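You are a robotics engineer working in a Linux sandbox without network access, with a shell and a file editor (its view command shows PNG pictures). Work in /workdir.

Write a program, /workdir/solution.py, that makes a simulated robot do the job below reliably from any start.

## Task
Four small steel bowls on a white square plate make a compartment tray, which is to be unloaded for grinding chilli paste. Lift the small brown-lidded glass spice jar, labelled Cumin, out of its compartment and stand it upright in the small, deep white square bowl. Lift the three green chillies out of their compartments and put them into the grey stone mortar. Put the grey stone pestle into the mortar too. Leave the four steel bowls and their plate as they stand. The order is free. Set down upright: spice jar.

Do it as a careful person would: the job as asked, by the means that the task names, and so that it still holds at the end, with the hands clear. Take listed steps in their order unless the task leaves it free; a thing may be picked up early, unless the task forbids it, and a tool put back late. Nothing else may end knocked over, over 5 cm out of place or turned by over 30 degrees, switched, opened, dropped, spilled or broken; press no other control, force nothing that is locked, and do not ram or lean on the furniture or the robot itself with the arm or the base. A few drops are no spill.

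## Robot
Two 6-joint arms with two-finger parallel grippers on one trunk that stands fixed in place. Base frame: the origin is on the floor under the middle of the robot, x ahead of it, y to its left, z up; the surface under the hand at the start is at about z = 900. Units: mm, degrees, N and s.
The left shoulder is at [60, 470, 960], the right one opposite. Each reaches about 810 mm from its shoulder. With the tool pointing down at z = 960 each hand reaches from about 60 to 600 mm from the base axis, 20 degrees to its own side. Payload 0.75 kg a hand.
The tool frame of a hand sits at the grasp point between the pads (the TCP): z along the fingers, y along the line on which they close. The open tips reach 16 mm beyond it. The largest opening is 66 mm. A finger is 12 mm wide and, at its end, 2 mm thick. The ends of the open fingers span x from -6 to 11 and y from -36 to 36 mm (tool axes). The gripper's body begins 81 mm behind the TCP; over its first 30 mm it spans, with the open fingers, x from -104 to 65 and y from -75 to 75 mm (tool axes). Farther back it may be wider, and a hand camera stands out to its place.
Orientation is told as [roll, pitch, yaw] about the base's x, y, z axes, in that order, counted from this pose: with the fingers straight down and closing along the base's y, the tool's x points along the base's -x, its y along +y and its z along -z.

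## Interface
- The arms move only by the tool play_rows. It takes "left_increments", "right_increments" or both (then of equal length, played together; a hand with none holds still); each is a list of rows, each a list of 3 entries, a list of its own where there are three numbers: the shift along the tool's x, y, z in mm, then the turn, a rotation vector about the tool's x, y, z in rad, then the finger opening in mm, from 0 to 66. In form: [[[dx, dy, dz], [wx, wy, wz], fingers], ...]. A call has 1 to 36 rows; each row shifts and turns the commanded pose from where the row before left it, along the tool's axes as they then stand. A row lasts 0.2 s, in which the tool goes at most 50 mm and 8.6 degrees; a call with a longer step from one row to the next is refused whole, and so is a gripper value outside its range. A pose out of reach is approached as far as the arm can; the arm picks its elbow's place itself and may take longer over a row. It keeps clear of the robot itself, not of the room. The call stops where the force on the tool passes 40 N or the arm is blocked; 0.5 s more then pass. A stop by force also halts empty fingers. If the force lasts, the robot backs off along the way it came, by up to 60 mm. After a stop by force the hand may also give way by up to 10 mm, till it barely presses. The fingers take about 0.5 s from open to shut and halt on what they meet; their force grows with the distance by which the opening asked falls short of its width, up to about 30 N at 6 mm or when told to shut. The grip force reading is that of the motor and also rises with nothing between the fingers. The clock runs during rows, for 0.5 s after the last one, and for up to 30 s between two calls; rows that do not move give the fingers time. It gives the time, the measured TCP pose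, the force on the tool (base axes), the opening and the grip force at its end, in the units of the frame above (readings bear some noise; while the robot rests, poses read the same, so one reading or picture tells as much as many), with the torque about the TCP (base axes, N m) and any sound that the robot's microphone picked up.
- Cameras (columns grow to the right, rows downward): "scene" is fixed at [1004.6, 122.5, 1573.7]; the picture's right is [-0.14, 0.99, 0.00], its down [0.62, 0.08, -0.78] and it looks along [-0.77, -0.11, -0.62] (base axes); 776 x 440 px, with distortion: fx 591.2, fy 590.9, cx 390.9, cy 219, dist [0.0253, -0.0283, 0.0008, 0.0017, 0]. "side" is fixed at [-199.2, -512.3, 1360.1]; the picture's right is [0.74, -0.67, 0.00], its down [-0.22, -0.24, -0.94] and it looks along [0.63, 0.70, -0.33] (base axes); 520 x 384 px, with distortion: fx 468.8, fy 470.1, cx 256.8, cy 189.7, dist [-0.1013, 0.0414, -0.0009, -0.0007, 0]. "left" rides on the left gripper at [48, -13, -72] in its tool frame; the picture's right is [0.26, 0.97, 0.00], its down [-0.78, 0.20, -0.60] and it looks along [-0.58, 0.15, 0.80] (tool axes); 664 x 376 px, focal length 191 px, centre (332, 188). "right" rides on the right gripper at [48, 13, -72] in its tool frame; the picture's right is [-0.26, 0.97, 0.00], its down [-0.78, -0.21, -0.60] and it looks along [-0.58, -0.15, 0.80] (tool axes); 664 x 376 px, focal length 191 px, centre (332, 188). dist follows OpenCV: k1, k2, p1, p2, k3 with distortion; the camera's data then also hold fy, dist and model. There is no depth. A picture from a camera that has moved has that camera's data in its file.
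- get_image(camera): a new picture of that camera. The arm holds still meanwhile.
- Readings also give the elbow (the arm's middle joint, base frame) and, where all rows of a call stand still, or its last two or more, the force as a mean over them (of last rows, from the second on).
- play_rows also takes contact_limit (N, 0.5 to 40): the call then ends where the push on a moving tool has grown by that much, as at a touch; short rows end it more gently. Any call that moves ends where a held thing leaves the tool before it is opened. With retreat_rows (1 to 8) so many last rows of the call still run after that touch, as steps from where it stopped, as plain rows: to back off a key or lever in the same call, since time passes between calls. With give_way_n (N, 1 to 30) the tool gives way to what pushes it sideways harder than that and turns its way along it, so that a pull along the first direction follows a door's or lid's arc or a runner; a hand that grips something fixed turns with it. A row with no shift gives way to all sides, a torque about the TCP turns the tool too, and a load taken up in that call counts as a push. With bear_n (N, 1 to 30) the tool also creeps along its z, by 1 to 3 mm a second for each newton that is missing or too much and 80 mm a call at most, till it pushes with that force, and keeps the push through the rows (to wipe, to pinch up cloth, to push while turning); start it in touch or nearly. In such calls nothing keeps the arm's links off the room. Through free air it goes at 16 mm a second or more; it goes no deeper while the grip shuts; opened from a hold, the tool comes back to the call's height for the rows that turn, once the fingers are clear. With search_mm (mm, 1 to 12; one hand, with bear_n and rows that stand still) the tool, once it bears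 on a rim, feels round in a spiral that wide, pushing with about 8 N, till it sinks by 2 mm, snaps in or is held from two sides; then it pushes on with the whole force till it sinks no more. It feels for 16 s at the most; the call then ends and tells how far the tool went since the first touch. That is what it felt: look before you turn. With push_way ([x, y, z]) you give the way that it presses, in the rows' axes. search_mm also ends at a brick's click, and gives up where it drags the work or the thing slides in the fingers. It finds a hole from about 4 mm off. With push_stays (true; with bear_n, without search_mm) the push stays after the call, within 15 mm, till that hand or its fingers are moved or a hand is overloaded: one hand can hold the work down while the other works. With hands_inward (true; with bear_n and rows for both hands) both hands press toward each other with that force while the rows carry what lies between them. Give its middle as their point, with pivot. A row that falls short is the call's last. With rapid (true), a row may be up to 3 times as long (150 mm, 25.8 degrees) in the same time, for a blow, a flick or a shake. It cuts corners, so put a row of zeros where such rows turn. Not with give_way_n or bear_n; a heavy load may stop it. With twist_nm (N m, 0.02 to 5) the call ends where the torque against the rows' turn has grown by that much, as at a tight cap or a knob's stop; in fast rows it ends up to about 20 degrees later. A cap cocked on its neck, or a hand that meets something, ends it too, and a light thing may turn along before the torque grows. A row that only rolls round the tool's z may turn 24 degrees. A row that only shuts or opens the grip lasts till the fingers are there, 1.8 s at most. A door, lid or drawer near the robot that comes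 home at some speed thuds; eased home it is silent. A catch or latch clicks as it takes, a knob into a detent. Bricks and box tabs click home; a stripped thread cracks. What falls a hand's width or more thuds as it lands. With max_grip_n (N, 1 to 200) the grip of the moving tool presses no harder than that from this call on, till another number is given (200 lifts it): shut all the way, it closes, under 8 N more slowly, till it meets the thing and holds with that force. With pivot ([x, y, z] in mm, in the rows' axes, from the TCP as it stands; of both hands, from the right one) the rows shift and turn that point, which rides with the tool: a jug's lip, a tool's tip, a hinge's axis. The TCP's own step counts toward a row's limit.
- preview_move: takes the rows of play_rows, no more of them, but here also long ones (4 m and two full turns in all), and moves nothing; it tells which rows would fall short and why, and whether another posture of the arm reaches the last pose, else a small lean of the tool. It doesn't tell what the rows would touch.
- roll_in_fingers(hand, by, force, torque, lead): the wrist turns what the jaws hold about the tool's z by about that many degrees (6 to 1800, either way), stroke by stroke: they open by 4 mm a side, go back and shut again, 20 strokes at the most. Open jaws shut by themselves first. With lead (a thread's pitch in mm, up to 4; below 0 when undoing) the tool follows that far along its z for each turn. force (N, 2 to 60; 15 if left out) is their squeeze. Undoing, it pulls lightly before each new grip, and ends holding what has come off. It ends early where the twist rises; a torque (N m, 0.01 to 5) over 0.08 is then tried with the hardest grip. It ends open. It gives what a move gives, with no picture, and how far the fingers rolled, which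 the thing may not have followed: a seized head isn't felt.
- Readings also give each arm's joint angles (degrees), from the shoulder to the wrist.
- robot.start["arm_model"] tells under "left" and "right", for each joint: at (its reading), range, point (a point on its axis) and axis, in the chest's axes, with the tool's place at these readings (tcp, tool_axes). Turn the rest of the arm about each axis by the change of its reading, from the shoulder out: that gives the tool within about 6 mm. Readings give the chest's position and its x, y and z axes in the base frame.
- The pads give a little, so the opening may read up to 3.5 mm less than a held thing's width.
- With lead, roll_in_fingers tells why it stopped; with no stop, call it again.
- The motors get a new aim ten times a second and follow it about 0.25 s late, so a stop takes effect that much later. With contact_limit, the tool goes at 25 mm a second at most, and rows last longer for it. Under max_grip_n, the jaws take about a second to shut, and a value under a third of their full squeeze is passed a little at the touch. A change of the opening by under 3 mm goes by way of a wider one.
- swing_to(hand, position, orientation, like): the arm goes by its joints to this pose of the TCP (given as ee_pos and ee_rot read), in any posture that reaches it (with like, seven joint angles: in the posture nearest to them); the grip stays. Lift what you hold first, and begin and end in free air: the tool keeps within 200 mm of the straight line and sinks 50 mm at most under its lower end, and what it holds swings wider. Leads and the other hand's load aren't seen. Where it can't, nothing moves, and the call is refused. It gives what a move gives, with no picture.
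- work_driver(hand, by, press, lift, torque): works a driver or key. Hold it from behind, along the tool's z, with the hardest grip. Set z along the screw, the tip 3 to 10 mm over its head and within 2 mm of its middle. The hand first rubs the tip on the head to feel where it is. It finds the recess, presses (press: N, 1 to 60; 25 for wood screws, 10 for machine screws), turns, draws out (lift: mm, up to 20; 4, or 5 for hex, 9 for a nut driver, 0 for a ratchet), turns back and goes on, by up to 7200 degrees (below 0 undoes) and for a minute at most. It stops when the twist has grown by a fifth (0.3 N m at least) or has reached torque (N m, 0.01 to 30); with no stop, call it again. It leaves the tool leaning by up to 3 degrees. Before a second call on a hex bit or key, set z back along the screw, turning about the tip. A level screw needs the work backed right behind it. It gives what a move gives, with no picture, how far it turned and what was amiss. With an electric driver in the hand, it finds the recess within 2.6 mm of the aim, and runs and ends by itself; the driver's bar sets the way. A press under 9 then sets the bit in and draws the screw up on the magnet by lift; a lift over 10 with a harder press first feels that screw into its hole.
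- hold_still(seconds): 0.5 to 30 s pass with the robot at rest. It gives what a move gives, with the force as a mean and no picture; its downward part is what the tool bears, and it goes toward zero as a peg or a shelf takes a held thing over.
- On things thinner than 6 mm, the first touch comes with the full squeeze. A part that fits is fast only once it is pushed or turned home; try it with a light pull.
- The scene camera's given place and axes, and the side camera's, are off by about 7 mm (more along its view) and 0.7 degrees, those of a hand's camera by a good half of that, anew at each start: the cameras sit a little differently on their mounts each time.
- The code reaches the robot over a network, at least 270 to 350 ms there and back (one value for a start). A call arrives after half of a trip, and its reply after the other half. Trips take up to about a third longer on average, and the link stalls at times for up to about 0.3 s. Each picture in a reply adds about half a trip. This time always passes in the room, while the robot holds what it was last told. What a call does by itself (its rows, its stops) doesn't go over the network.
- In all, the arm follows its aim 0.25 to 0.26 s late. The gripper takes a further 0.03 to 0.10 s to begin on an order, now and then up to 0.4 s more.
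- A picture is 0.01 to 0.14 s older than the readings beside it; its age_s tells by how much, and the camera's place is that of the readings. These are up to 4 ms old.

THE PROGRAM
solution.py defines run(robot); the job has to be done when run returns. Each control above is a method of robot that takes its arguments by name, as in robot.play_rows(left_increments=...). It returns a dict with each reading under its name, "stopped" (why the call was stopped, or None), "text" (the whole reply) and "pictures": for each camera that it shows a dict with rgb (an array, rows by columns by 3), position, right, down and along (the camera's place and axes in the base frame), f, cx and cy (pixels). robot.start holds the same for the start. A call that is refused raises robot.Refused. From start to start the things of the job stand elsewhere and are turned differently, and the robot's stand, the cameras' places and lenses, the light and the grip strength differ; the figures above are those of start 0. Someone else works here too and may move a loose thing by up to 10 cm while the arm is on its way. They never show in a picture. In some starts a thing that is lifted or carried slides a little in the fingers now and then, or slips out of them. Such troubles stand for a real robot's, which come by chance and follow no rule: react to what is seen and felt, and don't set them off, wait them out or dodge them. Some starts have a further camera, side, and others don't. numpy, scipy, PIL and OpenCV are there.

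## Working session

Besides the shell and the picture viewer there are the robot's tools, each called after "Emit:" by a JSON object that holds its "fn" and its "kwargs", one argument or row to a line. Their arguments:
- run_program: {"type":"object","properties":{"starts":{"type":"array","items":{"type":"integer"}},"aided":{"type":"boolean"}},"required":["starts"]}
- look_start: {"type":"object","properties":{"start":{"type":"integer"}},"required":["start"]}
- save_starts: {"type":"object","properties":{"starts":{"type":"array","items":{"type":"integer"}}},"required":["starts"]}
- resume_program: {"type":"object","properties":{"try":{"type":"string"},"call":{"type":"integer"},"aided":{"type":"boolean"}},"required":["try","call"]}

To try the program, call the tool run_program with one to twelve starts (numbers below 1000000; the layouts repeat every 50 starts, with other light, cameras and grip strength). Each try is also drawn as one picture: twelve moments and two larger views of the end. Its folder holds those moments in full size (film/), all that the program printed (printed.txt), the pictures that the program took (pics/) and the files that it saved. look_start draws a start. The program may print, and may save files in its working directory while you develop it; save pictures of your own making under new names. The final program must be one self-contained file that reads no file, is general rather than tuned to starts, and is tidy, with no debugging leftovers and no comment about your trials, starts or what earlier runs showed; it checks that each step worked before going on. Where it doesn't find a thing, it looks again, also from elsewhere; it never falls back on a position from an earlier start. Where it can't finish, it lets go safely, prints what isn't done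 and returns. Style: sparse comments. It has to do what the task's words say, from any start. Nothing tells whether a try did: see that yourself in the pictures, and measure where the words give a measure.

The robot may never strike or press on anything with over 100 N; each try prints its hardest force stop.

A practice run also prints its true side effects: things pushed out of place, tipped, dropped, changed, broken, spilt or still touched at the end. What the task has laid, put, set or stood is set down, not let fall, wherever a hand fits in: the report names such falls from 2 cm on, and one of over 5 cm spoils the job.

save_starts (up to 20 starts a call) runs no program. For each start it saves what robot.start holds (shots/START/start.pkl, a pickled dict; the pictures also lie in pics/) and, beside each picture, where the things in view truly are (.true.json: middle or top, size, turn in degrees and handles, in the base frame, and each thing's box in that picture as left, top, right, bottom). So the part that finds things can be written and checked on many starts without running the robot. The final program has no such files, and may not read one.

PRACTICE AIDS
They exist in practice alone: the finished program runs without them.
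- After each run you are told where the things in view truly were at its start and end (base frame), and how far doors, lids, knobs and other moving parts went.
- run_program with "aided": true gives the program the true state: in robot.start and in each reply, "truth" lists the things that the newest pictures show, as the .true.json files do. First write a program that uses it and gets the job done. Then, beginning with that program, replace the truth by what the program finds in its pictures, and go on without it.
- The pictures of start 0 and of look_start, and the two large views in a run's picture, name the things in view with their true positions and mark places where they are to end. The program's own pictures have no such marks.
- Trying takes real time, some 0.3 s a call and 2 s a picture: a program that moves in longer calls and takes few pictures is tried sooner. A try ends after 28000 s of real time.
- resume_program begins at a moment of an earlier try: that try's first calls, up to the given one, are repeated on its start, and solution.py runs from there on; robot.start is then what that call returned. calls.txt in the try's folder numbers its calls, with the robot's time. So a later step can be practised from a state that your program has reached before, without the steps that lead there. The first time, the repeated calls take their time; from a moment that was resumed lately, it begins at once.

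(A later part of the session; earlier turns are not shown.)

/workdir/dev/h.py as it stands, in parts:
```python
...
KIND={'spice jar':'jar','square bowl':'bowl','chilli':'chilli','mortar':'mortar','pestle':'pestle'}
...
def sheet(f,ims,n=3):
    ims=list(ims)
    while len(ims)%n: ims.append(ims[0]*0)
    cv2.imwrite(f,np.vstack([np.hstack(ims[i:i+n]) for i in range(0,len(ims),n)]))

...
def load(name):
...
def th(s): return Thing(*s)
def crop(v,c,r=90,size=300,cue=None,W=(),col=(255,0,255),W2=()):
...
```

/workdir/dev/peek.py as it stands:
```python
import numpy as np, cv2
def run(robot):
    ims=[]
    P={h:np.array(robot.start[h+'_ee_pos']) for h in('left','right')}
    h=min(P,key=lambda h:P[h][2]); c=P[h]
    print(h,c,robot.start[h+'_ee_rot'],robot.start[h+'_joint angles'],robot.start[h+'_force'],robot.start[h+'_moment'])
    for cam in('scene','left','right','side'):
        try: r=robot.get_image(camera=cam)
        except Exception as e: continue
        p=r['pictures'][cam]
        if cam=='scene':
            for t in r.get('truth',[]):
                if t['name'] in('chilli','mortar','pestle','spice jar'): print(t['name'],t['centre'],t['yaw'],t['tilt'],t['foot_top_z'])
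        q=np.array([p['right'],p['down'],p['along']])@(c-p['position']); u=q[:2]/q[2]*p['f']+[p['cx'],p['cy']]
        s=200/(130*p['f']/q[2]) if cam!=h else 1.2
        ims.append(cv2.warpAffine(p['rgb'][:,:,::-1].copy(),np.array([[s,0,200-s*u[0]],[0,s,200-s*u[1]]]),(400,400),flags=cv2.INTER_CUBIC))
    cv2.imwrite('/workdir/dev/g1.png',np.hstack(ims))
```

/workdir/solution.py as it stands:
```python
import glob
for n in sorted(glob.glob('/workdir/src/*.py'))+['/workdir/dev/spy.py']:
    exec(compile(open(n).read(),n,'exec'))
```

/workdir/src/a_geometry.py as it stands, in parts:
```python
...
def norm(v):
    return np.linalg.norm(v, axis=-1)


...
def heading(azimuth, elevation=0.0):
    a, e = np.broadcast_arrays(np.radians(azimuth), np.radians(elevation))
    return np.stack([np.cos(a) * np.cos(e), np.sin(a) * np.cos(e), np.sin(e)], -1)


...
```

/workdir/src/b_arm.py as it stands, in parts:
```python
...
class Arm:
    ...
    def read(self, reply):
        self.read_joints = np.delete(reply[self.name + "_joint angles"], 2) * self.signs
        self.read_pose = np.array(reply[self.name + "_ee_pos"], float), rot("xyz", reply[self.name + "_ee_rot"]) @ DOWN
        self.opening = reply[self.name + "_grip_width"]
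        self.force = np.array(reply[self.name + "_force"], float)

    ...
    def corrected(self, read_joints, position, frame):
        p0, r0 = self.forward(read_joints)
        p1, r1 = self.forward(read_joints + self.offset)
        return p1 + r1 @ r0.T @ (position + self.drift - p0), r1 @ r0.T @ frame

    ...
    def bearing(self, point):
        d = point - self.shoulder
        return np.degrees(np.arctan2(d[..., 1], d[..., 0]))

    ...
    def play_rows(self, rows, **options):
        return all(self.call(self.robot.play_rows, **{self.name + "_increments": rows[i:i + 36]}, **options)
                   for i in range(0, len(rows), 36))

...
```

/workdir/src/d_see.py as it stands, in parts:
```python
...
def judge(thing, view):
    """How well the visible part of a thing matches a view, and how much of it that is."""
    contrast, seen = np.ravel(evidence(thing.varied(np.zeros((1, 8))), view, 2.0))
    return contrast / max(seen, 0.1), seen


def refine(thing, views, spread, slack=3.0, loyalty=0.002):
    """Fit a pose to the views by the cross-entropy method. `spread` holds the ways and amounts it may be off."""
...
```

Emit:
{"fn": "run_program", "kwargs": {
  "starts": [60,51,114,115,116,117],
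  "aided": true
}}

```text
start 60: the program ran to its end; ended at 672 s after 268 calls; force stops 0; side effects: none; picture: runs/022_start60/film.png
truly, at the start (base frame, mm): spice jar middle [453.0, -73.0, 957.0], turned -90.0 degrees; square bowl middle [370.0, 92.0, 929.0], turned 21.0 degrees; chilli middle [453.0, -167.0, 949.0], turned -90.0 degrees; mortar middle [538.0, 105.0, 945.0], turned 90.0 degrees; chilli middle [547.0, -73.0, 949.0], turned -90.0 degrees; chilli middle [547.0, -167.0, 949.0], turned -90.0 degrees; pestle middle [441.0, 277.0, 919.0], turned -159.0 degrees; lid middle [453.0, -73.0, 1001.0], turned -90.0 degrees; small steel bowl middle [453.0, -167.0, 921.0], turned -90.0 degrees; small steel bowl middle [453.0, -73.0, 921.0], turned -90.0 degrees; square plate middle [500.0, -120.0, 908.0], turned -90.0 degrees; small steel bowl middle [547.0, -167.0, 921.0], turned -90.0 degrees; small steel bowl middle [547.0, -73.0, 921.0], turned -90.0 degrees
truly, at the end (base frame, mm): spice jar middle [372.0, 98.0, 953.0], turned -86.0 degrees; square bowl middle [370.0, 92.0, 929.0], turned 21.0 degrees; chilli middle [526.0, 71.0, 974.0], turned 136.0 degrees; mortar middle [538.0, 105.0, 945.0], turned 90.0 degrees; chilli middle [567.0, 100.0, 975.0], turned 162.0 degrees; chilli middle [548.0, 141.0, 974.0], turned -158.0 degrees; pestle middle [541.0, 80.0, 986.0], turned 125.0 degrees; mixer plug middle [660.0, -673.0, 1110.0], turned 180.0 degrees; peeled garlic clove middle [610.0, -429.0, 908.0]; garlic bowl middle [620.0, -430.0, 912.0], turned -90.0 degrees; peeled garlic clove middle [630.0, -431.0, 908.0]; small steel bowl middle [453.0, -167.0, 921.0], turned -90.0 degrees; lid middle [372.0, 98.0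, 997.0], turned -86.0 degrees; chilli paste bowl middle [635.0, 297.0, 918.0], turned -90.0 degrees; small steel bowl middle [547.0, -167.0, 921.0], turned -90.0 degrees; measuring jug middle [700.0, 635.0, 972.0], turned -110.0 degrees
truly, parts that move: socket switch turns from -8 (shut) to 8 (open) degrees: 8 at the start, 8 to 8 on the way, 8 at the end; top right counter unit drawer slides from 0 (shut) to 475 (open) mm: 0 at the start, 0 to 0 on the way, 0 at the end; top left counter unit drawer slides from 0 (shut) to 475 (open) mm: 0 at the start, 0 to 0 on the way, 0 at the end
the pestle has moved

start 51: the program ran to its end; ended at 521 s after 209 calls; force stops 0; side effects: none; picture: runs/022_start51/film.png
truly, at the start (base frame, mm): spice jar middle [403.0, -123.0, 957.0], turned -90.0 degrees; square bowl middle [310.0, 94.0, 929.0], turned 87.0 degrees; chilli middle [403.0, -217.0, 949.0], turned -90.0 degrees; mortar middle [504.0, 59.0, 945.0], turned 160.0 degrees; chilli middle [497.0, -123.0, 949.0], turned -90.0 degrees; chilli middle [497.0, -217.0, 949.0], turned -90.0 degrees; pestle middle [382.0, 271.0, 919.0], turned 61.0 degrees; lid middle [403.0, -123.0, 1001.0], turned -90.0 degrees; small steel bowl middle [403.0, -217.0, 921.0], turned -90.0 degrees; small steel bowl middle [403.0, -123.0, 921.0], turned -90.0 degrees; square plate middle [450.0, -170.0, 908.0], turned -90.0 degrees; small steel bowl middle [497.0, -217.0, 921.0], turned -90.0 degrees; small steel bowl middle [497.0, -123.0, 921.0], turned -90.0 degrees; measuring jug middle [650.0, 585.0, 972.0], turned -110.0 degrees; chilli paste bowl middle [585.0, 247.0, 918.0], turned -90.0 degrees
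truly, at the end (base frame, mm): spice jar middle [310.0, 94.0, 953.0], turned -69.0 degrees; square bowl middle [310.0, 94.0, 929.0], turned 87.0 degrees; chilli middle [520.0, 37.0, 961.0], turned -157.0 degrees; mortar middle [502.0, 49.0, 945.0], turned 154.0 degrees; chilli middle [531.0, 64.0, 977.0], turned -133.0 degrees; chilli middle [516.0, 81.0, 972.0], turned -168.0 degrees; pestle middle [516.0, 36.0, 984.0], turned 149.0 degrees; peeled garlic clove middle [560.0, -478.0, 908.0]; garlic bowl middle [570.0, -480.0, 912.0], turned -90.0 degrees; peeled garlic clove middle [580.0, -481.0, 908.0]; mixer plug middle [610.0, -723.0, 1110.0], turned -180.0 degrees; small steel bowl middle [403.0, -217.0, 921.0], turned -90.0 degrees; measuring jug middle [650.0, 585.0, 972.0], turned -110.0 degrees; small steel bowl middle [497.0, -217.0, 921.0], turned -90.0 degrees; chilli paste bowl middle [585.0, 247.0, 918.0], turned -90.0 degrees; lid middle [310.0, 94.0, 997.0], turned -69.0 degrees
truly, parts that move: socket switch turns from -8 (shut) to 8 (open) degrees: 8 at the start, 8 to 8 on the way, 8 at the end; top left counter unit drawer slides from 0 (shut) to 475 (open) mm: 0 at the start, 0 to 0 on the way, 0 at the end

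start 114: the program ran to its end; ended at 523 s after 214 calls; force stops 0; side effects: chilli was let fall 2 cm into its place; picture: runs/022_start114/film.png
truly, at the start (base frame, mm): spice jar middle [403.0, -123.0, 957.0], turned -90.0 degrees; square bowl middle [349.0, 40.0, 929.0], turned 87.0 degrees; chilli middle [403.0, -217.0, 949.0], turned -90.0 degrees; mortar middle [513.0, 28.0, 945.0], turned -173.0 degrees; chilli middle [497.0, -123.0, 949.0], turned -90.0 degrees; chilli middle [497.0, -217.0, 949.0], turned -90.0 degrees; pestle middle [443.0, 334.0, 919.0], turned 120.0 degrees; lid middle [403.0, -123.0, 1001.0], turned -90.0 degrees; small steel bowl middle [403.0, -217.0, 921.0], turned -90.0 degrees; small steel bowl middle [403.0, -123.0, 921.0], turned -90.0 degrees; square plate middle [450.0, -170.0, 908.0], turned -90.0 degrees; small steel bowl middle [497.0, -217.0, 921.0], turned -90.0 degrees; small steel bowl middle [497.0, -123.0, 921.0], turned -90.0 degrees; chilli paste bowl middle [585.0, 247.0, 918.0], turned -90.0 degrees
truly, at the end (base frame, mm): spice jar middle [348.0, 41.0, 953.0], turned -74.0 degrees; square bowl middle [349.0, 40.0, 929.0], turned 87.0 degrees; chilli middle [547.0, 19.0, 971.0], turned -140.0 degrees; mortar middle [513.0, 28.0, 945.0], turned -173.0 degrees; chilli middle [500.0, 49.0, 967.0], turned 57.0 degrees; chilli middle [527.0, 56.0, 973.0], turned -136.0 degrees; pestle middle [499.0, -6.0, 996.0], turned 66.0 degrees; peeled garlic clove middle [560.0, -478.0, 908.0]; garlic bowl middle [570.0, -480.0, 912.0], turned -90.0 degrees; peeled garlic clove middle [580.0, -481.0, 908.0]; small steel bowl middle [403.0, -217.0, 921.0], turned -90.0 degrees; measuring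 jug middle [650.0, 585.0, 972.0], turned -110.0 degrees; small steel bowl middle [497.0, -217.0, 921.0], turned -90.0 degrees; chilli paste bowl middle [585.0, 247.0, 918.0], turned -90.0 degrees; square plate middle [450.0, -170.0, 908.0], turned -90.0 degrees; square plate middle [645.0, 306.0, 908.0], turned -85.0 degrees
truly, parts that move: socket switch turns from -8 (shut) to 8 (open) degrees: 8 at the start, 8 to 8 on the way, 8 at the end; top right counter unit drawer slides from 0 (shut) to 475 (open) mm: 0 at the start, 0 to 0 on the way, 0 at the end; top left counter unit drawer slides from 0 (shut) to 475 (open) mm: 0 at the start, 0 to 0 on the way, 0 at the end

start 115: the program ran to its end; ended at 797 s after 325 calls; force stops 1, the hardest at 40 N; side effects: none; picture: runs/022_start115/film.png
truly, at the start (base frame, mm): spice jar middle [403.0, -123.0, 957.0], turned -90.0 degrees; square bowl middle [327.0, 31.0, 929.0], turned -169.0 degrees; chilli middle [403.0, -217.0, 949.0], turned -90.0 degrees; mortar middle [515.0, 74.0, 945.0], turned 166.0 degrees; chilli middle [497.0, -123.0, 949.0], turned -90.0 degrees; chilli middle [497.0, -217.0, 949.0], turned -90.0 degrees; pestle middle [324.0, 221.0, 919.0], turned 106.0 degrees; lid middle [403.0, -123.0, 1001.0], turned -90.0 degrees; small steel bowl middle [403.0, -217.0, 921.0], turned -90.0 degrees; small steel bowl middle [403.0, -123.0, 921.0], turned -90.0 degrees; square plate middle [450.0, -170.0, 908.0], turned -90.0 degrees; small steel bowl middle [497.0, -217.0, 921.0], turned -90.0 degrees; small steel bowl middle [497.0, -123.0, 921.0], turned -90.0 degrees; measuring jug middle [650.0, 585.0, 972.0], turned -110.0 degrees; chilli paste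 bowl middle [585.0, 247.0, 918.0], turned -90.0 degrees
truly, at the end (base frame, mm): spice jar middle [329.0, 28.0, 953.0], turned -73.0 degrees; square bowl middle [327.0, 31.0, 929.0], turned -169.0 degrees; chilli middle [510.0, 66.0, 957.0], turned 29.0 degrees; mortar middle [516.0, 75.0, 945.0], turned 166.0 degrees; chilli middle [503.0, 97.0, 965.0], turned 64.0 degrees; chilli middle [530.0, 113.0, 977.0], turned -160.0 degrees; pestle middle [525.0, 48.0, 993.0], turned 72.0 degrees; socket switch middle [532.0, -730.0, 1109.0], turned to 8.0 degrees (shut -8.0, open 8.0); peeled garlic clove middle [560.0, -479.0, 908.0]; garlic bowl middle [570.0, -480.0, 912.0], turned -90.0 degrees; peeled garlic clove middle [580.0, -481.0, 908.0]; mixer plug middle [610.0, -723.0, 1110.0], turned 180.0 degrees; measuring jug middle [650.0, 585.0, 972.0], turned -110.0 degrees; small steel bowl middle [403.0, -195.0, 921.0], turned -93.0 degrees; small steel bowl middle [497.0, -192.0, 921.0], turned -84.0 degrees; chilli paste bowl middle [585.0, 247.0, 918.0], turned -90.0 degrees
truly, parts that move: socket switch turns from -8 (shut) to 8 (open) degrees: 8 at the start, 8 to 8 on the way, 8 at the end; top left counter unit drawer slides from 0 (shut) to 475 (open) mm: 0 at the start, 0 to 0 on the way, 0 at the end; left counter cupboard door turns from 0 (shut) to 108 (open) degrees: 0 at the start, 0 to 0 on the way, 0 at the end
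the right arm stopped in row 4 (right hand): the force on the tool passed its limit at 40 N (the readings are from after the stop); the commanded pose is now the measured one

start 116: the program ran to its end; ended at 538 s after 223 calls; force stops 0; side effects: chilli was let fall 4 cm into its place; picture: runs/022_start116/film.png
truly, at the start (base frame, mm): spice jar middle [453.0, -73.0, 957.0], turned -90.0 degrees; square bowl middle [376.0, 117.0, 929.0], turned 82.0 degrees; chilli middle [453.0, -167.0, 949.0], turned -90.0 degrees; mortar middle [553.0, 117.0, 945.0], turned 111.0 degrees; chilli middle [547.0, -73.0, 949.0], turned -90.0 degrees; chilli middle [547.0, -167.0, 949.0], turned -90.0 degrees; pestle middle [463.0, 314.0, 919.0], turned -141.0 degrees; lid middle [453.0, -73.0, 1001.0], turned -90.0 degrees; small steel bowl middle [453.0, -167.0, 921.0], turned -90.0 degrees; small steel bowl middle [453.0, -73.0, 921.0], turned -90.0 degrees; square plate middle [500.0, -120.0, 908.0], turned -90.0 degrees; small steel bowl middle [547.0, -167.0, 921.0], turned -90.0 degrees; small steel bowl middle [547.0, -73.0, 921.0], turned -90.0 degrees
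truly, at the end (base frame, mm): spice jar middle [376.0, 119.0, 953.0], turned -84.0 degrees; square bowl middle [376.0, 117.0, 929.0], turned 82.0 degrees; chilli middle [519.0, 94.0, 984.0], turned 51.0 degrees; mortar middle [553.0, 117.0, 945.0], turned 111.0 degrees; chilli middle [577.0, 103.0, 968.0], turned -157.0 degrees; chilli middle [564.0, 120.0, 958.0], turned -139.0 degrees; pestle middle [567.0, 117.0, 992.0], turned 169.0 degrees; mixer plug middle [660.0, -673.0, 1110.0], turned -180.0 degrees; peeled garlic clove middle [610.0, -428.0, 908.0]; garlic bowl middle [620.0, -430.0, 912.0], turned -90.0 degrees; peeled garlic clove middle [630.0, -431.0, 908.0]; lid middle [376.0, 119.0, 997.0], turned -84.0 degrees; small steel bowl middle [453.0, -167.0, 921.0], turned -90.0 degrees; chilli paste bowl middle [635.0, 297.0, 918.0], turned -90.0 degrees; measuring jug middle [700.0, 635.0, 972.0], turned -110.0 degrees; small steel bowl middle [547.0, -167.0, 921.0], turned -90.0 degrees
truly, parts that move: socket switch turns from -8 (shut) to 8 (open) degrees: 8 at the start, 8 to 8 on the way, 8 at the end; top right counter unit drawer slides from 0 (shut) to 475 (open) mm: 0 at the start, 0 to 0 on the way, 0 at the end; top left counter unit drawer slides from 0 (shut) to 475 (open) mm: 0 at the start, 0 to 0 on the way, 0 at the end

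start 117: the program ran to its end; ended at 674 s after 261 calls; force stops 0; side effects: none; picture: runs/022_start117/film.png
truly, at the start (base frame, mm): spice jar middle [403.0, -73.0, 957.0], turned -90.0 degrees; square bowl middle [319.0, 139.0, 929.0], turned 84.0 degrees; chilli middle [403.0, -167.0, 949.0], turned -90.0 degrees; mortar middle [506.0, 130.0, 945.0], turned 122.0 degrees; chilli middle [497.0, -73.0, 949.0], turned -90.0 degrees; chilli middle [497.0, -167.0, 949.0], turned -90.0 degrees; pestle middle [407.0, 334.0, 919.0], turned -173.0 degrees; socket switch middle [532.0, -680.0, 1109.0], turned to 8.0 degrees (shut -8.0, open 8.0); lid middle [403.0, -73.0, 1001.0], turned -90.0 degrees; peeled garlic clove middle [560.0, -428.0, 908.0]; garlic bowl middle [570.0, -430.0, 912.0], turned -90.0 degrees; mixer plug middle [610.0, -673.0, 1110.0], turned -180.0 degrees; small steel bowl middle [403.0, -73.0, 921.0], turned -90.0 degrees; peeled garlic clove middle [580.0, -431.0, 908.0]; small steel bowl middle [403.0, -167.0, 921.0], turned -90.0 degrees; chilli paste bowl middle [585.0, 297.0, 918.0], turned -90.0 degrees
truly, at the end (base frame, mm): spice jar middle [314.0, 138.0, 953.0], turned -85.0 degrees; square bowl middle [319.0, 139.0, 929.0], turned 84.0 degrees; chilli middle [496.0, 99.0, 968.0], turned 135.0 degrees; mortar middle [506.0, 130.0, 945.0], turned 122.0 degrees; chilli middle [524.0, 116.0, 965.0], turned -155.0 degrees; chilli middle [537.0, 104.0, 981.0], turned -149.0 degrees; pestle middle [508.0, 140.0, 999.0], turned -43.0 degrees; socket switch middle [532.0, -680.0, 1109.0], turned to 8.0 degrees (shut -8.0, open 8.0); mixer plug middle [610.0, -673.0, 1110.0], turned -180.0 degrees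; peeled garlic clove middle [560.0, -428.0, 908.0]; garlic bowl middle [570.0, -430.0, 912.0], turned -90.0 degrees; peeled garlic clove middle [580.0, -431.0, 908.0]; lid middle [314.0, 138.0, 997.0], turned -85.0 degrees; chilli paste bowl middle [585.0, 297.0, 918.0], turned -90.0 degrees; measuring jug middle [650.0, 635.0, 972.0], turned -110.0 degrees; small steel bowl middle [403.0, -167.0, 921.0], turned -90.0 degrees
truly, parts that move: socket switch turns from -8 (shut) to 8 (open) degrees: 8 at the start, 8 to 8 on the way, 8 at the end; top right counter unit drawer slides from 0 (shut) to 475 (open) mm: 0 at the start, 0 to 0 on the way, 0 at the end; top left counter unit drawer slides from 0 (shut) to 475 (open) mm: 0 at the start, 0 to 0 on the way, 0 at the end
```

```bash
cd /workdir; dev/S 022
```

```text
== 022_start51 5 picks, down: 9.4F12 -2.4F21 13.2F6 3.8F7 12.1F9 
 278 MOVED mortar [ -2. -10. 0.] yaw 160.0 154.0 v41
s[0 0 953]903 c[18 -12 961]911 c[29 15 977]917 c[14 32 972]918 p[14 -13 984]916 
== 022_start60 6 picks, down: 4.8F7 -0.2F18 0.9F5 3.1F8 21.4F11 6.F6 
 438 MOVED pestle [-14. 93. 0.] yaw -159.0 -175.0 v60
 438 SETBACK the pestle has moved
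s[2 6 953]903 c[-12 -34 974]915 c[29 -5 975]915 c[10 36 974]918 p[3 -25 986]915 
== 022_start114 5 picks, down: 3.F7 1.1F25 5.9F12 16.9F14 5.F8 3.F5 
s[-1 1 953]903 c[34 -9 971]918 c[-13 21 967]916 c[14 28 973]920 p[-14 -34 996]916 
== 022_start115 7 picks, down: 6.6F9 4.2F12 9.4F18 41.8F21 28.2F11 14.5F16 4.5F11 35.F18 32.8F25 29.8F15 
 427 REPLY stopped in row 4 (right hand): the force on the tool passed its limit at 40 N (the readings are fro
 427 SETBACK the right arm stopped in row 4 (right hand): the force on the tool passed its limit at 40 N (the 
 428 SWING [ 48.8 42.8 47.8 0.1 85. -155.2]
s[2 -3 953]903 c[-6 -9 957]912 c[-13 22 965]916 c[14 38 977]918 p[9 -27 993]928 
== 022_start116 5 picks, down: 5.6F8 2.1F16 0.8F5 1.5F5 39.4F16 11.9F8 
s[0 2 953]903 c[-34 -23 984]922 c[24 -14 968]915 c[11 3 958]912 p[14 0 992]926 
== 022_start117 5 picks, down: 3.3F8 0.6F8 5.6F6 0.7F6 3.8F4 
s[-5 -1 953]903 c[-10 -31 968]915 c[18 -14 965]915 c[31 -26 981]920 p[2 10 999]923 
```

```bash
cd /workdir && W=150 dev/L 022_start115 140 600 "find bowl\|find mortar\|find jar\|find pestle\| pick v\|grip [1-9]"
```

```text
 152 inspect v26 0.77 chilli(502,-220,943) az-89 el0 err[5,-3,-6] y-90 t2 z939-959 0.91/1.0 0.90/1.0
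 152 plan right 27 -10 [ 35. 32. 65. -12. 83. -54.] 2.3s
 160 move pick miss [-0.1 -0.5 0.4] g 31.9 F18
 163 move pick miss [ 0.2 0.6 -0.9] g 31.9 F7
 165 grip 0.0 -> 9.1 [ 502.8 -206. 945.1]
 168 move pick miss [-0. -2.1 -6. ] g 9.1 F7
 168 check_load v29 0.58 chilli(500,-220,1010) az-86 el-9 err[6,1,-6] y-89 t9 z1001-1031 0.81/0.5
 168 place [49. 45. 50. 0. 30. -0.] [525.3 78.7 988.4] chilli(523,75,978) az-127 el-70
 173 check_load v30 0.71 chilli(515,64,1089) az-130 el-74 err[6,1,-3] y-130 t74 z1030-1154 0.94/0.5
 173 place [50. 46. 50. 1. 26. -0.] [521.1 92.3 988.2] chilli(517,87,976) az-131 el-68
 179 move lower miss [-0.4 0.8 4.2] g 9.1 F12
 189 PICK chilli(498,-126,948) az-88 el2 err[-4,-3,2] y-84 t8 z930-963 call 84 rss 425
 189 plan right 52 20 [ 33. 32. 63. 7. 75. 120.] 4.6s
 204 inspect v33 0.78 chilli(503,-121,939) az-83 el1 err[1,2,-7] y-84 t8 z930-963 0.94/1.0 0.91/1.0
 204 plan right 59 20 [ 33. 29. 72. 8. 62. 112.] 6.1s
 215 move pick miss [ 0.8 -2. -0.2] g 34.1 F5
 218 move pick miss [-2.5 -0.6 -0.9] g 34.1 F13
 220 grip 0.0 -> 16.1 [ 504.5 -148.4 946.7]
 223 move pick miss [-0.2 1.6 -0.8] g 15.7 F8
 223 check_load v36 0.71 chilli(502,-129,1016) az-79 el-9 err[3,-8,-2] y-82 t8 z1000-1037 1.00/0.5
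 223 place [50. 44. 54. -0. 21. 1.] [527.2 85.2 994.5] chilli(526,81,976) az51 el64
 229 check_load v37 0.69 chilli(519,73,1080) az51 el72 err[6,3,8] y49 t77 z1008-1135 0.96/0.5
 229 place [51. 44. 53. -0. 22. 1.] [518.1 94.1 996. ] chilli(516,90,976) az50 el64
 235 move lower miss [0.9 1.2 9.4] g 15.5 F18
 244 PICK chilli(406,-223,954) az-88 el-4 err[3,-6,5] y-90 t2 z939-960 call 105 rss 498
 244 plan right 16 -20 [ 45. 28. 71. -16. 97. -47.] 5.4s
 262 inspect v40 0.81 chilli(408,-221,944) az-90 el0 err[5,-4,-5] y-90 t2 z939-960 0.99/1.0 0.93/1.0
 262 plan right 38 -20 [ 47. 27. 76. -21. 92. -38.] 5.2s
 275 move pick miss [ 0. 1. -2.] g 29.8 F24
 277 move pick miss [-0.2 -0.4 0.5] g 29.8 F22
 280 grip 0.0 -> 6.5 [ 410.8 -198.2 947.6]
 283 move pick miss [ 0.4 -1.1 0.5] g 6.5 F9
 283 check_load v43 0.64 chilli(413,-233,1007) az-91 el-13 err[11,-16,-15] y-91 t39 z1007-1036 0.86/0.6
 283 place [ 50. 28. 82. 15. 3. -16.] [ 481.4 39.4 1013.1] chilli(490,48,978) az56 el-74
 289 check_load v44 0.63 chilli(494,52,1083) az58 el-72 err[19,12,-18] y36 t91 z1039-1163 0.87/0.6
 289 place [50. 28. 79. 6. 9. -7.] [ 483.2 39.5 1016.7] chilli(493,48,979) az60 el-75
 295 move lower miss [-0.9 -0. 41.8] g 6.7 F21
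 298 check_load v46 0.66 chilli(489,47,1076) az94 el-79 err[15,10,-32] y-89 t86 z1046-1170 0.90/0.6
 298 place [ 47. 28. 87. -13. -8. 12.] [ 506.1 15.3 1012.5] chilli(516,26,977) az72 el-71
 310 move lower miss [-1.2 -0.5 28.2] g 6.6 F11
 313 check_load v48 0.23 chilli(504,17,1087) az68 el-59 err[26,32,-37] y37 t99 z1065-1183 0.29/0.6
 313 place [44. 37. 58. 4. 33. 14.] [ 541.4 17. 1014.8] chilli(537,26,981) az131 el-64
 317 check_load v50 0.28 chilli(526,20,1088) az113 el-62 err[15,23,-46] y93 t104 z1072-1196 0.31/0.6
 317 place [44. 36. 59. 4. 33. 14.] [ 541.3 16. 1014.5] chilli(536,24,980) az132 el-64
 323 move lower miss [ 1.7 -3.2 14.5] g 5.8 F16
 381 find chilli v63/12 | 0.70 chilli(468,-32,906) az24 el0 err[2,-5,-3] y24 t162 z893-924 | 0.46 chilli(531,100,978) az-130 el-43 err[5,-1,6] y-134 t
 381 STOCK doubt 4 loose ['chilli', 'pestle'] placed ['jar', 'chilli', 'chilli']
 381 PICK chilli(468,-32,906) az24 el0 err[2,-5,-3] y24 t162 z893-924 call 165 rss 509
 381 plan right 30 -32 [ 46. 42. 52. 6. 80. -159.] 7.3s
 411 inspect v65 0.81 chilli(469,-29,903) az23 el3 err[3,-2,-6] y24 t162 z893-924 0.95/1.0 0.97/1.0
 411 plan right 62 -42 [ 49. 44. 48. -0. 86. -155.] 4.2s
 421 move pick miss [-0.9 -0.6 0.6] g 25.5 F9
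 424 move pick miss [ 0.8 3.2 18.8] g 25.4 F22
 426 move settle miss [ 1. 5.1 14.7] g 24.8 F24
 427 REPLY stopped in row 4 (right hand): the force on the tool passed its limit at 40 N (the readings are from after the stop); the commanded pose is
 427 SETBACK the right arm stopped in row 4 (right hand): the force on the tool passed its limit at 40 N (the readings are from after the stop); the c
 428 SWING [ 48.8 42.8 47.8 0.1 85. -155.2]
 486 find chilli v79/12 | 0.70 chilli(469,-31,907) az24 el1 err[3,-4,-2] y24 t162 z893-924 | 0.40 chilli(525,112,995) az168 el22 err[-1,11,23] y-134 t
 486 STOCK doubt 1 loose ['chilli', 'pestle'] placed ['jar', 'chilli', 'chilli']
 486 PICK chilli(469,-31,907) az24 el1 err[3,-4,-2] y24 t162 z893-924 call 208 rss 551
 486 plan right 33 -32 [ 46. 39. 59. 6. 73. -160.] 6.6s
 515 inspect v81 0.81 chilli(469,-29,902) az23 el3 err[3,-2,-7] y24 t162 z893-924 0.95/1.0 0.96/1.0
 515 plan right 120 32 [43. 42. 56. 9. 57. 19.] 61.8s
 555 move pick miss [ 2.6 -0.1 -0.5] g 33.5 F22
 558 move pick miss [-0.2 -2. 8.8] g 33.4 F28
 560 move settle miss [ 1.8 -0.5 8.4] g 32.9 F34
 561 move settle miss [ 1.9 -0.6 8.2] g 33.1 F22
 564 grip 0.0 -> 7.4 [513. -10. 921.1]
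 566 move pick miss [ -3. 2.1 -21.5] g 7.3 F27
 566 check_load v84 0.68 chilli(470,-13,934) az17 el8 err[12,6,-18] y13 t160 z937-968 0.99/0.4
 566 place [ 46. 38. 74. -7. -14. 21.] [ 543.1 49.1 1016.6] chilli(541,62,972) az7 el59
 572 check_load v85 0.67 chilli(545,63,1082) az-52 el73 err[34,20,2] y-6 t120 z1021-1138 0.93/0.4
 572 place [49. 40. 58. -1. 15. 0.] [ 535.3 74.5 1026.5] chilli(546,80,977) az45 el69
 576 check_load v87 0.54 chilli(529,68,1071) az34 el66 err[24,16,-16] y30 t122 z1030-1145 0.90/0.4
 576 place [48. 40. 59. 2. 11. -3.] [ 541.4 71.9 1032.1] chilli(543,73,973) az36 el60
 583 move lower miss [ 1.2 -2.2 4.5] g 7.3 F11
```

```bash
cd /workdir && W=150 dev/L 022_start116 140 340 "find\| pick v\|move pick\|inspect\|move settle"; grep "STOCK\|find [jp]" runs/022_start117/log.txt | cut -c1-100
```

```text
 140 place [-48. 3. 118. -0. 14. 1.] [376.1 116.7 965.7] jar(375,118,951) az-18 el89
 146 move lower miss [ 0.6 -1.4 5.6] g 40.3 F8
 149 grip 54.3 -> 53.9 [376.8 115.8 970.6]
 155 PICK chilli(547,-168,950) az-87 el-3 err[0,-1,1] y-90 t2 z939-959 call 64 rss 280
 155 plan right 60 -20 [ 34. 39. 52. -1. 75. -59.] 1.7s
 168 plan right 41 -20 [ 36. 38. 53. -7. 75. -53.] 2.0s
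 182 grip 0.0 -> 11.6 [ 543.2 -151.2 956.2]
 185 check_load v29 0.68 chilli(545,-174,1013) az-84 el-9 err[-1,-5,-2] y-89 t4 z1002-1028 0.95/0.5
 185 place [ 47. 48. 61. -4. -13. 19.] [ 566.4 75. 1007.3] chilli(568,83,986) az137 el-77
 191 check_load v30 0.65 chilli(563,81,1082) az74 el-65 err[0,6,-12] y137 t95 z1031-1157 0.92/0.5
 191 place [47. 45. 55. 10. 7. 6.] [ 565.6 70.8 1017.2] chilli(566,80,986) az124 el-78
 195 check_load v32 0.65 chilli(557,77,1081) az90 el-73 err[-1,5,-14] y177 t84 z1033-1157 0.91/0.5
 195 place [47. 45. 56. 10. 7. 5.] [ 563.9 69.2 1017.4] chilli(565,79,985) az114 el-77
 200 move lower miss [ 0.6 -0.6 2.1] g 11.5 F16
 204 grip 25.5 -> 25.6 [ 564.1 69. 1018.2]
 208 PICK chilli(545,-77,948) az-86 el0 err[-6,-4,2] y-86 t13 z930-963 call 90 rss 309
 208 plan left 59 -10 [-48. 48. 50. -1. 28. 54.] 3.7s
 228 plan left 54 -10 [-48. 49. 46. -1. 34. 48.] 4.6s
 250 grip 0.0 -> 15.3 [540. -65.5 944.1]
 253 check_load v38 0.57 chilli(545,-69,1008) az-89 el17 err[2,-12,-5] y-79 t3 z1000-1026 0.85/0.6
 253 place [-35. 34. 62. -1. 51. 162.] [571.5 112.8 983.9] chilli(573,110,976) az-178 el-54
 259 check_load v39 0.54 chilli(566,122,1077) az-164 el-64 err[1,0,-12] y-134 t76 z1026-1153 0.75/0.6
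 265 place [-35. 33. 62. -0. 50. 162.] [569.7 110.9 981.7] chilli(574,110,976) az-175 el-57
 272 move lower miss [ 1.1 -1.5 0.8] g 15.2 F5
 275 grip 29.2 -> 29.1 [570.7 108.9 979.6]
 280 PICK chilli(452,-168,953) az-88 el-1 err[-1,-1,4] y-90 t2 z939-960 call 116 rss 486
 280 plan right 24 -20 [ 45. 35. 59. -12. 90. -46.] 5.7s
 301 plan right 8 -20 [ 46. 38. 53. -17. 97. -43.] 4.8s
 317 grip 0.0 -> 10.8 [ 449.2 -144.3 956. ]
 319 check_load v45 0.70 chilli(448,-178,1009) az-86 el-16 err[-1,-9,-2] y-90 t9 z994-1027 0.93/0.6
 319 place [51. 42. 62. 5. 3. -6.] [ 517.5 93.9 1011.5] chilli(524,100,980) az43 el-77
 326 check_load v46 0.70 chilli(517,91,1089) az45 el-66 err[0,0,-11] y43 t99 z1038-1162 0.87/0.6
 326 place [51. 42. 62. 5. 3. -6.] [ 516. 92.3 1013.2] chilli(523,100,979) az43 el-75
 333 move lower miss [-1.5 1.4 1.5] g 10.8 F5
 337 grip 24.8 -> 24.7 [ 514.6 93.2 1013.8]
  80   find pestle v17/12 | 0.32 pestle(680,-467,918) az-135 el-1 err[273,-801,-1] y-173 t0 z900-939
  80   find jar v17/12 | 0.51 jar(400,-68,960) az0 el90 err[-3,5,3] y-90 t0 z907-1007 | 0.20 
  80   find jar v17/12 | 0.59 jar(401,-71,960) az0 el90 err[-2,2,3] y-90 t0 z907-1007 | 0.21 
  80   find pestle v17/12 | 0.28 pestle(551,-154,918) az-93 el-1 err[144,-488,-1] y-173 t0 z900-939 
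  80 STOCK doubt 3 loose ['jar', 'chilli', 'chilli', 'chilli'] placed []
 149   find jar v29/24 | 0.61 jar(401,-71,958) az0 el90 err[-2,2,1] y-90 t0 z907-1007 | 0.14 
 149   find pestle v29/24 | 0.54 pestle(403,334,921) az-173 el2 err[-4,0,2] y-173 t0 z900-939 | 0.27
 149 STOCK doubt 1 loose ['jar', 'chilli', 'chilli', 'chilli', 'pestle'] placed []
 473   find jar v69/12 | 0.45 jar(313,139,953) az0 el90 err[-1,1,0] y-85 t0 z903-1003 | 0.16 
 473   find pestle v69/12 | 0.23 pestle(603,-455,921) az140 el-2 err[196,-789,2] y-173 t0 z900-939 |
 473 STOCK doubt 3 loose [] placed ['jar', 'chilli', 'chilli', 'chilli']
 533   find jar v81/24 | 0.40 jar(313,139,952) az0 el90 err[-1,1,-1] y-85 t0 z903-1003 | 0.14 
 533   find pestle v81/24 | 0.54 pestle(404,334,921) az-173 el2 err[-3,0,2] y-173 t0 z900-939 | 0.17
 533 STOCK doubt 0 loose ['pestle'] placed ['jar', 'chilli', 'chilli', 'chilli']
 661   find jar v100/12 | 0.44 jar(313,139,952) az0 el90 err[-1,1,-1] y-85 t0 z903-1003 | 0.21 
 661   find pestle v100/12 | 0.23 pestle(603,-455,921) az141 el-1 err[95,-595,-78] y-43 t93 z923-107
 661 STOCK doubt 4 loose [] placed ['jar', 'chilli', 'chilli', 'chilli', 'pestle']
```

```bash
cd /workdir && cat > dev/res3.py <<'E'
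import glob,pickle,os
for n in sorted(glob.glob('/workdir/src/*.py')): exec(compile(open(n).read(),n,'exec'))
np.set_printoptions(suppress=True,linewidth=200,precision=1)
def run(robot):
    r=robot.play_rows(left_increments=[[[0,0,0],[0,0,0],robot.start['left_grip_width']]])
    print(list(r['pictures']),[(t['name'],t['centre'],t['foot_top_z']) for t in r.get('truth',[]) if t['name']=='chilli'])
E
cp dev/res3.py solution.py; python -c "
import json
for t in json.load(open('/workdir/shots/0/pics/000_scene.true.json')):
    if t['name'] in('square plate','chilli'): print(t)
" | cut -c1-220; W=150 dev/L 022_start114 140 340 "find\| pick v\|move pick\|inspect\|move settle\|plan\|PICK"
```

```text
 140 move lower miss [-1. 0.1 3. ] g 41.2 F7
 145 grip 55.2 -> 55.1 [350.6 41.5 965.2]
 178 grip 0.0 -> 12.0 [ 497.9 -207.5 952. ]
 180 check_load v29 0.65 chilli(495,-224,1014) az-88 el-6 err[1,-4,-2] y-90 t9 z1001-1031 0.87/0.7
 180 place [47. 40. 55. 0. 36. -1.] [527.5 37.5 989.9] chilli(524,35,976) az-132 el-61
 185 check_load v30 0.76 chilli(517,27,1081) az-126 el-73 err[1,-2,-7] y-131 t68 z1027-1149 1.00/0.7
 185 place [47. 40. 55. 0. 36. -0.] [525. 37.1 994.3] chilli(521,34,977) az-129 el-64
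 192 move lower miss [-1.6 0.2 1.1] g 11.6 F25
 196 grip 25.6 -> 25.6 [522.2 38.2 996.1]
 233 grip 0.0 -> 13.8 [ 501.6 -130.3 945.8]
 236 check_load v36 0.77 chilli(503,-121,1008) az-85 el3 err[1,1,-7] y-85 t8 z999-1031 1.00/0.6
 236 place [47. 42. 52. 0. 40. -0.] [525.2 36.8 984.2] chilli(526,37,974) az44 el66
 242 check_load v37 0.67 chilli(521,30,1083) az45 el76 err[7,2,-4] y39 t69 z1025-1149 0.85/0.7
 242 place [47. 44. 47. 0. 46. -0.] [524.8 36.6 983.3] chilli(526,39,974) az46 el64
 249 move lower miss [-1.4 2.1 5.9] g 12.9 F12
 253 grip 26.8 -> 26.8 [523.1 39.1 989.1]
 296 grip 0.0 -> 10.9 [ 405.3 -206.2 952.9]
 299 check_load v43 0.68 chilli(406,-222,1018) az-89 el-4 err[2,-6,-3] y-90 t4 z1010-1032 0.92/0.6
 299 place [47. 39. 57. 0. 32. -1.] [527.9 38.8 998. ] chilli(526,38,980) az-131 el-69
 304 check_load v44 0.66 chilli(517,31,1082) az-126 el-79 err[3,-1,-7] y-132 t74 z1027-1151 0.87/0.6
 304 place [47. 41. 53. 0. 38. -0.] [527.3 39.6 999.7] chilli(525,38,980) az-129 el-68
 311 move lower miss [-1.9 0.5 16.9] g 10.1 F14
 313 check_load v46 0.59 chilli(515,30,1078) az-121 el-63 err[3,-3,-8] y-126 t53 z1031-1141 0.79/0.6
 313 place [45. 32. 81. -0. -6. 7.] [ 535.6 12.4 1009. ] chilli(536,16,989) az-145 el-80
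 318 check_load v48 0.73 chilli(537,16,1082) az-143 el-86 err[4,0,-11] y-143 t69 z1031-1155 1.00/0.5
 318 place [45. 29. 80. 1. 3. 12.] [ 531.7 -0.5 1012.1] chilli(530,4,989) az-169 el-78
 325 move lower miss [ 0.5 -0.6 5. ] g 10.0 F8
 328 grip 23.9 -> 23.9 [ 533.1 -1.6 1016.6]Traceback (most recent call last):
  File "<string>", line 4, in <module>
    if t['name'] in('square plate','chilli'): print(t)
       ~^^^^^^^^
TypeError: string indices must be integers, not 'str'
```

Emit:
{"fn": "resume_program", "kwargs": {
  "try": "022_start116",
  "call": 92,
  "aided": true
}}

```text
start 116: the program ran to its end; ended at 223 s after 1 calls; force stops 0; side effects: chilli was let fall 4 cm into its place; picture: runs/023_start116/film.png
truly, at the start (base frame, mm): spice jar middle [453.0, -73.0, 957.0], turned -90.0 degrees; square bowl middle [376.0, 117.0, 929.0], turned 82.0 degrees; chilli middle [453.0, -167.0, 949.0], turned -90.0 degrees; mortar middle [553.0, 117.0, 945.0], turned 111.0 degrees; chilli middle [547.0, -73.0, 949.0], turned -90.0 degrees; chilli middle [547.0, -167.0, 949.0], turned -90.0 degrees; pestle middle [463.0, 314.0, 919.0], turned -141.0 degrees; lid middle [453.0, -73.0, 1001.0], turned -90.0 degrees; small steel bowl middle [453.0, -167.0, 921.0], turned -90.0 degrees; small steel bowl middle [453.0, -73.0, 921.0], turned -90.0 degrees; square plate middle [500.0, -120.0, 908.0], turned -90.0 degrees; small steel bowl middle [547.0, -167.0, 921.0], turned -90.0 degrees; small steel bowl middle [547.0, -73.0, 921.0], turned -90.0 degrees
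truly, at the end (base frame, mm): spice jar middle [376.0, 119.0, 953.0], turned -84.0 degrees; square bowl middle [376.0, 117.0, 929.0], turned 82.0 degrees; chilli middle [453.0, -167.0, 949.0], turned -90.0 degrees; mortar middle [553.0, 117.0, 945.0], turned 111.0 degrees; chilli middle [551.0, -73.0, 946.0], turned -86.0 degrees; chilli middle [565.0, 118.0, 959.0], turned -143.0 degrees; pestle middle [463.0, 314.0, 919.0], turned -141.0 degrees; lid middle [376.0, 119.0, 997.0], turned -84.0 degrees; mixer plug middle [660.0, -673.0, 1110.0], turned -180.0 degrees; chilli paste bowl middle [635.0, 297.0, 918.0], turned -90.0 degrees; peeled garlic clove middle [610.0, -428.0, 908.0]; garlic bowl middle [620.0, -430.0, 912.0], turned -90.0 degrees; peeled garlic clove middle [630.0, -431.0, 908.0]; small steel bowl middle [453.0, -73.0, 921.0], turned -90.0 degrees; small steel bowl middle [453.0, -167.0, 921.0], turned -90.0 degrees; small steel bowl middle [547.0, -73.0, 921.0], turned -90.0 degrees
truly, parts that move: top right counter unit drawer slides from 0 (shut) to 475 (open) mm: 0 at the start, 0 to 0 on the way, 0 at the end
[] [('chilli', [453.0, -167.0, 949.0], [939.0, 959.0]), ('chilli', [551.0, -73.0, 946.0], [930.0, 963.0]), ('chilli', [565.0, 118.0, 959.0], [913.0, 1006.0])]
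```

```bash
cd /workdir && cp dev/peek.py solution.py; grep -n "move lower" runs/022_start115/log.txt | tail -3 | cut -c1-60; awk '$2>715 && $2<765' runs/022_start115/calls.txt | tr '\n' ';' | sed 's/ s play_rows//g; s/ s get_image/i/g';  python -c "
import json
for t in json.load(open('/workdir/shots/0/pics/000_scene.true.json'))['things']:
    if t['name'] in('square plate','chilli'): print(t)
" | cut -c1-220
```

```text
197: 699       move lower miss [ 1.9  2.8 35. ] g 25.7 F18
203: 711       move lower miss [ 4.9  0.7 32.8] g 25.4 F25
209: 724       move lower miss [ 1.1  1.9 29.8] g 25.4 F15
291 720.8;292 724.0;293 725.6;294 728.2;295 731.0;296 733.5;297 739.2;298 743.5;299 743.8i;300 745.9;301 746.2i;302 749.2;303 749.5i;304 752.1;305 752.4i;306 755.9;307 756.2i;308 759.8;309 760.1i;310 763.8;{'name': 'chilli', 'centre': [403.0, -167.0, 949.0], 'size': [123.0, 18.0, 20.0], 'yaw': -90.0, 'tilt': 0, 'foot_top_z': [939.0, 959.0], 'box': [223, 276, 303, 290]}
{'name': 'chilli', 'centre': [497.0, -73.0, 949.0], 'size': [124.0, 19.0, 22.0], 'yaw': -90.0, 'tilt': 1, 'foot_top_z': [938.0, 961.0], 'box': [263, 328, 354, 349]}
{'name': 'chilli', 'centre': [497.0, -167.0, 949.0], 'size': [123.0, 18.0, 18.0], 'yaw': -90.0, 'tilt': 1, 'foot_top_z': [939.0, 958.0], 'box': [198, 324, 275, 340]}
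{'name': 'square plate', 'centre': [450.0, -120.0, 908.0], 'size': [227.0, 239.0, 17.0], 'yaw': -90.0, 'tilt': 0, 'foot_top_z': [900.0, 917.0], 'box': [186, 265, 374, 404]}
```

Emit:
{"fn": "resume_program", "kwargs": {
  "try": "022_start115",
  "call": 292,
  "aided": true
}}

```text
start 115: the program ran to its end; ended at 726 s after 4 calls; force stops 1, the hardest at 40 N; side effects: pestle is still touched; pestle does not stay where it was left; picture: runs/024_start115/film.png
truly, at the start (base frame, mm): spice jar middle [403.0, -123.0, 957.0], turned -90.0 degrees; square bowl middle [327.0, 31.0, 929.0], turned -169.0 degrees; chilli middle [403.0, -217.0, 949.0], turned -90.0 degrees; mortar middle [515.0, 74.0, 945.0], turned 166.0 degrees; chilli middle [497.0, -123.0, 949.0], turned -90.0 degrees; chilli middle [497.0, -217.0, 949.0], turned -90.0 degrees; pestle middle [324.0, 221.0, 919.0], turned 106.0 degrees; lid middle [403.0, -123.0, 1001.0], turned -90.0 degrees; small steel bowl middle [403.0, -217.0, 921.0], turned -90.0 degrees; small steel bowl middle [403.0, -123.0, 921.0], turned -90.0 degrees; square plate middle [450.0, -170.0, 908.0], turned -90.0 degrees; small steel bowl middle [497.0, -217.0, 921.0], turned -90.0 degrees; small steel bowl middle [497.0, -123.0, 921.0], turned -90.0 degrees; measuring jug middle [650.0, 585.0, 972.0], turned -110.0 degrees; chilli paste bowl middle [585.0, 247.0, 918.0], turned -90.0 degrees
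truly, at the end (base frame, mm): spice jar middle [329.0, 28.0, 953.0], turned -73.0 degrees; square bowl middle [327.0, 31.0, 929.0], turned -169.0 degrees; chilli middle [510.0, 66.0, 957.0], turned 29.0 degrees; mortar middle [516.0, 75.0, 945.0], turned 166.0 degrees; chilli middle [500.0, 95.0, 967.0], turned 63.0 degrees; chilli middle [527.0, 103.0, 972.0], turned -133.0 degrees; pestle middle [506.0, 50.0, 1029.0], turned 73.0 degrees; lid middle [329.0, 28.0, 997.0], turned -73.0 degrees; small steel bowl middle [494.0, -111.0, 921.0], turned -78.0 degrees; small steel bowl middle [402.0, -116.0, 921.0], turned -94.0 degrees; chilli paste bowl middle [585.0, 247.0, 918.0], turned -90.0 degrees; square plate middle [450.0, -174.0, 908.0], turned -91.0 degrees; small steel bowl middle [497.0, -192.0, 921.0], turned -84.0 degrees; small steel bowl middle [403.0, -195.0, 921.0], turned -93.0 degrees; square plate middle [646.0, 306.0, 908.0], turned -85.0 degrees; strainer middle [797.0, 56.0, 976.0], turned -139.0 degrees
truly, parts that move: socket switch turns from -8 (shut) to 8 (open) degrees: 8 at the start, 8 to 8 on the way, 8 at the end; top left counter unit drawer slides from 0 (shut) to 475 (open) mm: 0 at the start, 0 to 0 on the way, 0 at the end; left counter cupboard door turns from 0 (shut) to 108 (open) degrees: 0 at the start, 0 to 0 on the way, 0 at the end
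left [ 503.9   39.7 1042.3] [70.9, -63.6, -116.6] [44.3, 20.4, 0.0, 99.4, 1.4, -21.4, -26.4] [7.2, -4.1, 14.1] [0.52, 0.0, -0.12]
spice jar [329.0, 28.0, 953.0] -73.0 0 [903.0, 1003.0]
chilli [510.0, 66.0, 957.0] 29.0 141 [911.0, 1003.0]
mortar [516.0, 75.0, 945.0] 166.0 0 [900.0, 990.0]
chilli [500.0, 95.0, 967.0] 63.0 48 [916.0, 1018.0]
chilli [527.0, 102.0, 972.0] -133.0 47 [921.0, 1024.0]
pestle [506.0, 50.0, 1030.0] 73.0 77 [951.0, 1109.0]
```

View /workdir/dev/g1.png

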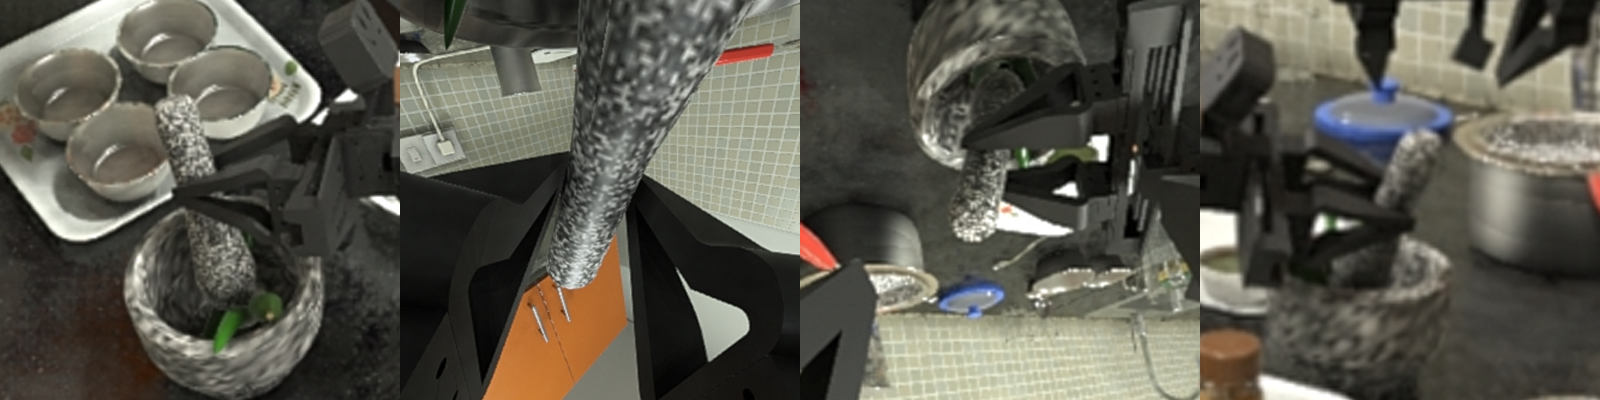

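```bash
cd /workdir/dev && cat > k4.py <<'E'
from h import *
def fit(thing,v,views,depth,loy=0.01):
    position,frame=v.eye.arm.corrected(v.read_joints,*v.read_pose)
    slide, droop = GIVE[thing.kind]
    turns = (frame * [2, droop, 3]).T
    swings = np.cross(np.radians(turns), thing.centre - position - frame @ PINCH[thing.kind])
    ways = np.zeros((8, 8))
    ways[:3, :3] = slide * thing.axis, 2 * frame[:, 1], depth * np.cross(thing.axis, frame[:, 1])
    ways[3:6, :6], ways[6:, 6:] = np.c_[swings, turns], 4 * np.eye(2)
    leeway = LEEWAY[thing.kind]
    return refine(thing, views, (ways * leeway[:, None])[leeway > 0], loyalty=loy)
ims=[]
for n in sys.argv[1:]:
    A,E,V,L=load(n); print(n,end=' ')
    for e in L['events']:
        if e['name']!='check_load': continue
        v=V[e['views'][0]]; w=V[v.id+1]; t=th(e['thing'])
        if w.h==v.h or t.kind=='jar': continue
        T=min((u for u in v.truth if KIND.get(u['name'])==t.kind),key=lambda u:norm(u['centre']-t.centre)); b=heading(v.eye.arm.bearing(t.centre))
        F=[fit(t,v,[v],1.5),fit(t,v,[v,w],5)]
        print('|',t.kind[0],'>'.join('%d'%((f.centre-T['centre'])@b) for f,s in F),'%.1f/%.1f'%judge(F[1][0],w),end=' ')
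        ims.append(crop(w,t.centre-30*UP,120,200,W=[F[0][0]],W2=[F[1][0]]))
        for x in(v,w): x.__dict__.pop('cues')
    print()
sheet('g1.png',ims[:24],8)
E
export OMP_NUM_THREADS=1; python k4.py 022_start115 022_start116 022_start114 022_start51 022_start60 022_start117
```

```text
022_start115 | c 4>1 0.8/0.5 | c 6>6 0.9/0.4 | c 21>23 -0.5/0.5 | c 17>16 -0.5/0.5 | c 41>45 -0.5/0.5 | c 27>26 -0.5/0.5 | c 37>36 -0.5/0.8 | c 27>26 -0.5/0.7 | p 6>0 0.2/0.5 | p 2>0 0.1/0.5 | p 1>1 0.1/0.6 | p 6>-2 0.2/0.6 
022_start116 | c 4>0 0.9/0.6 | c 3>4 -0.6/0.6 | c 1>7 -0.7/0.2 | c 0>-1 0.5/0.5 | p -2>-1 0.4/0.6 | p 0>0 0.3/0.7 | p 1>0 0.4/0.7 
022_start114 | c 0>0 0.8/0.5 | c 5>5 0.9/0.5 | c 0>-1 0.6/0.5 | c 0>1 -0.1/0.5 | c 2>4 -0.3/0.6 | p -4>2 0.2/0.3 
022_start51 | c 1>0 0.5/0.5 | c -1>0 0.9/0.5 | c -2>0 0.7/0.5 | c 2>8 -0.5/0.5 | p -6>3 0.2/0.6 | p -8>3 0.4/0.7 
022_start60 | c 5>1 0.8/0.5 | c -8>-6 0.4/0.6 | c 2>0 0.4/0.4 | p 1>-3 0.3/0.7 | p 0>-5 0.3/0.7 | p -6>3 0.1/0.7 | p -4>-1 -0.0/0.5 
022_start117 | c 1>0 0.9/0.5 | c -4>-4 0.2/0.2 | c 4>0 0.8/0.4 | p -3>-2 0.2/0.7 
```

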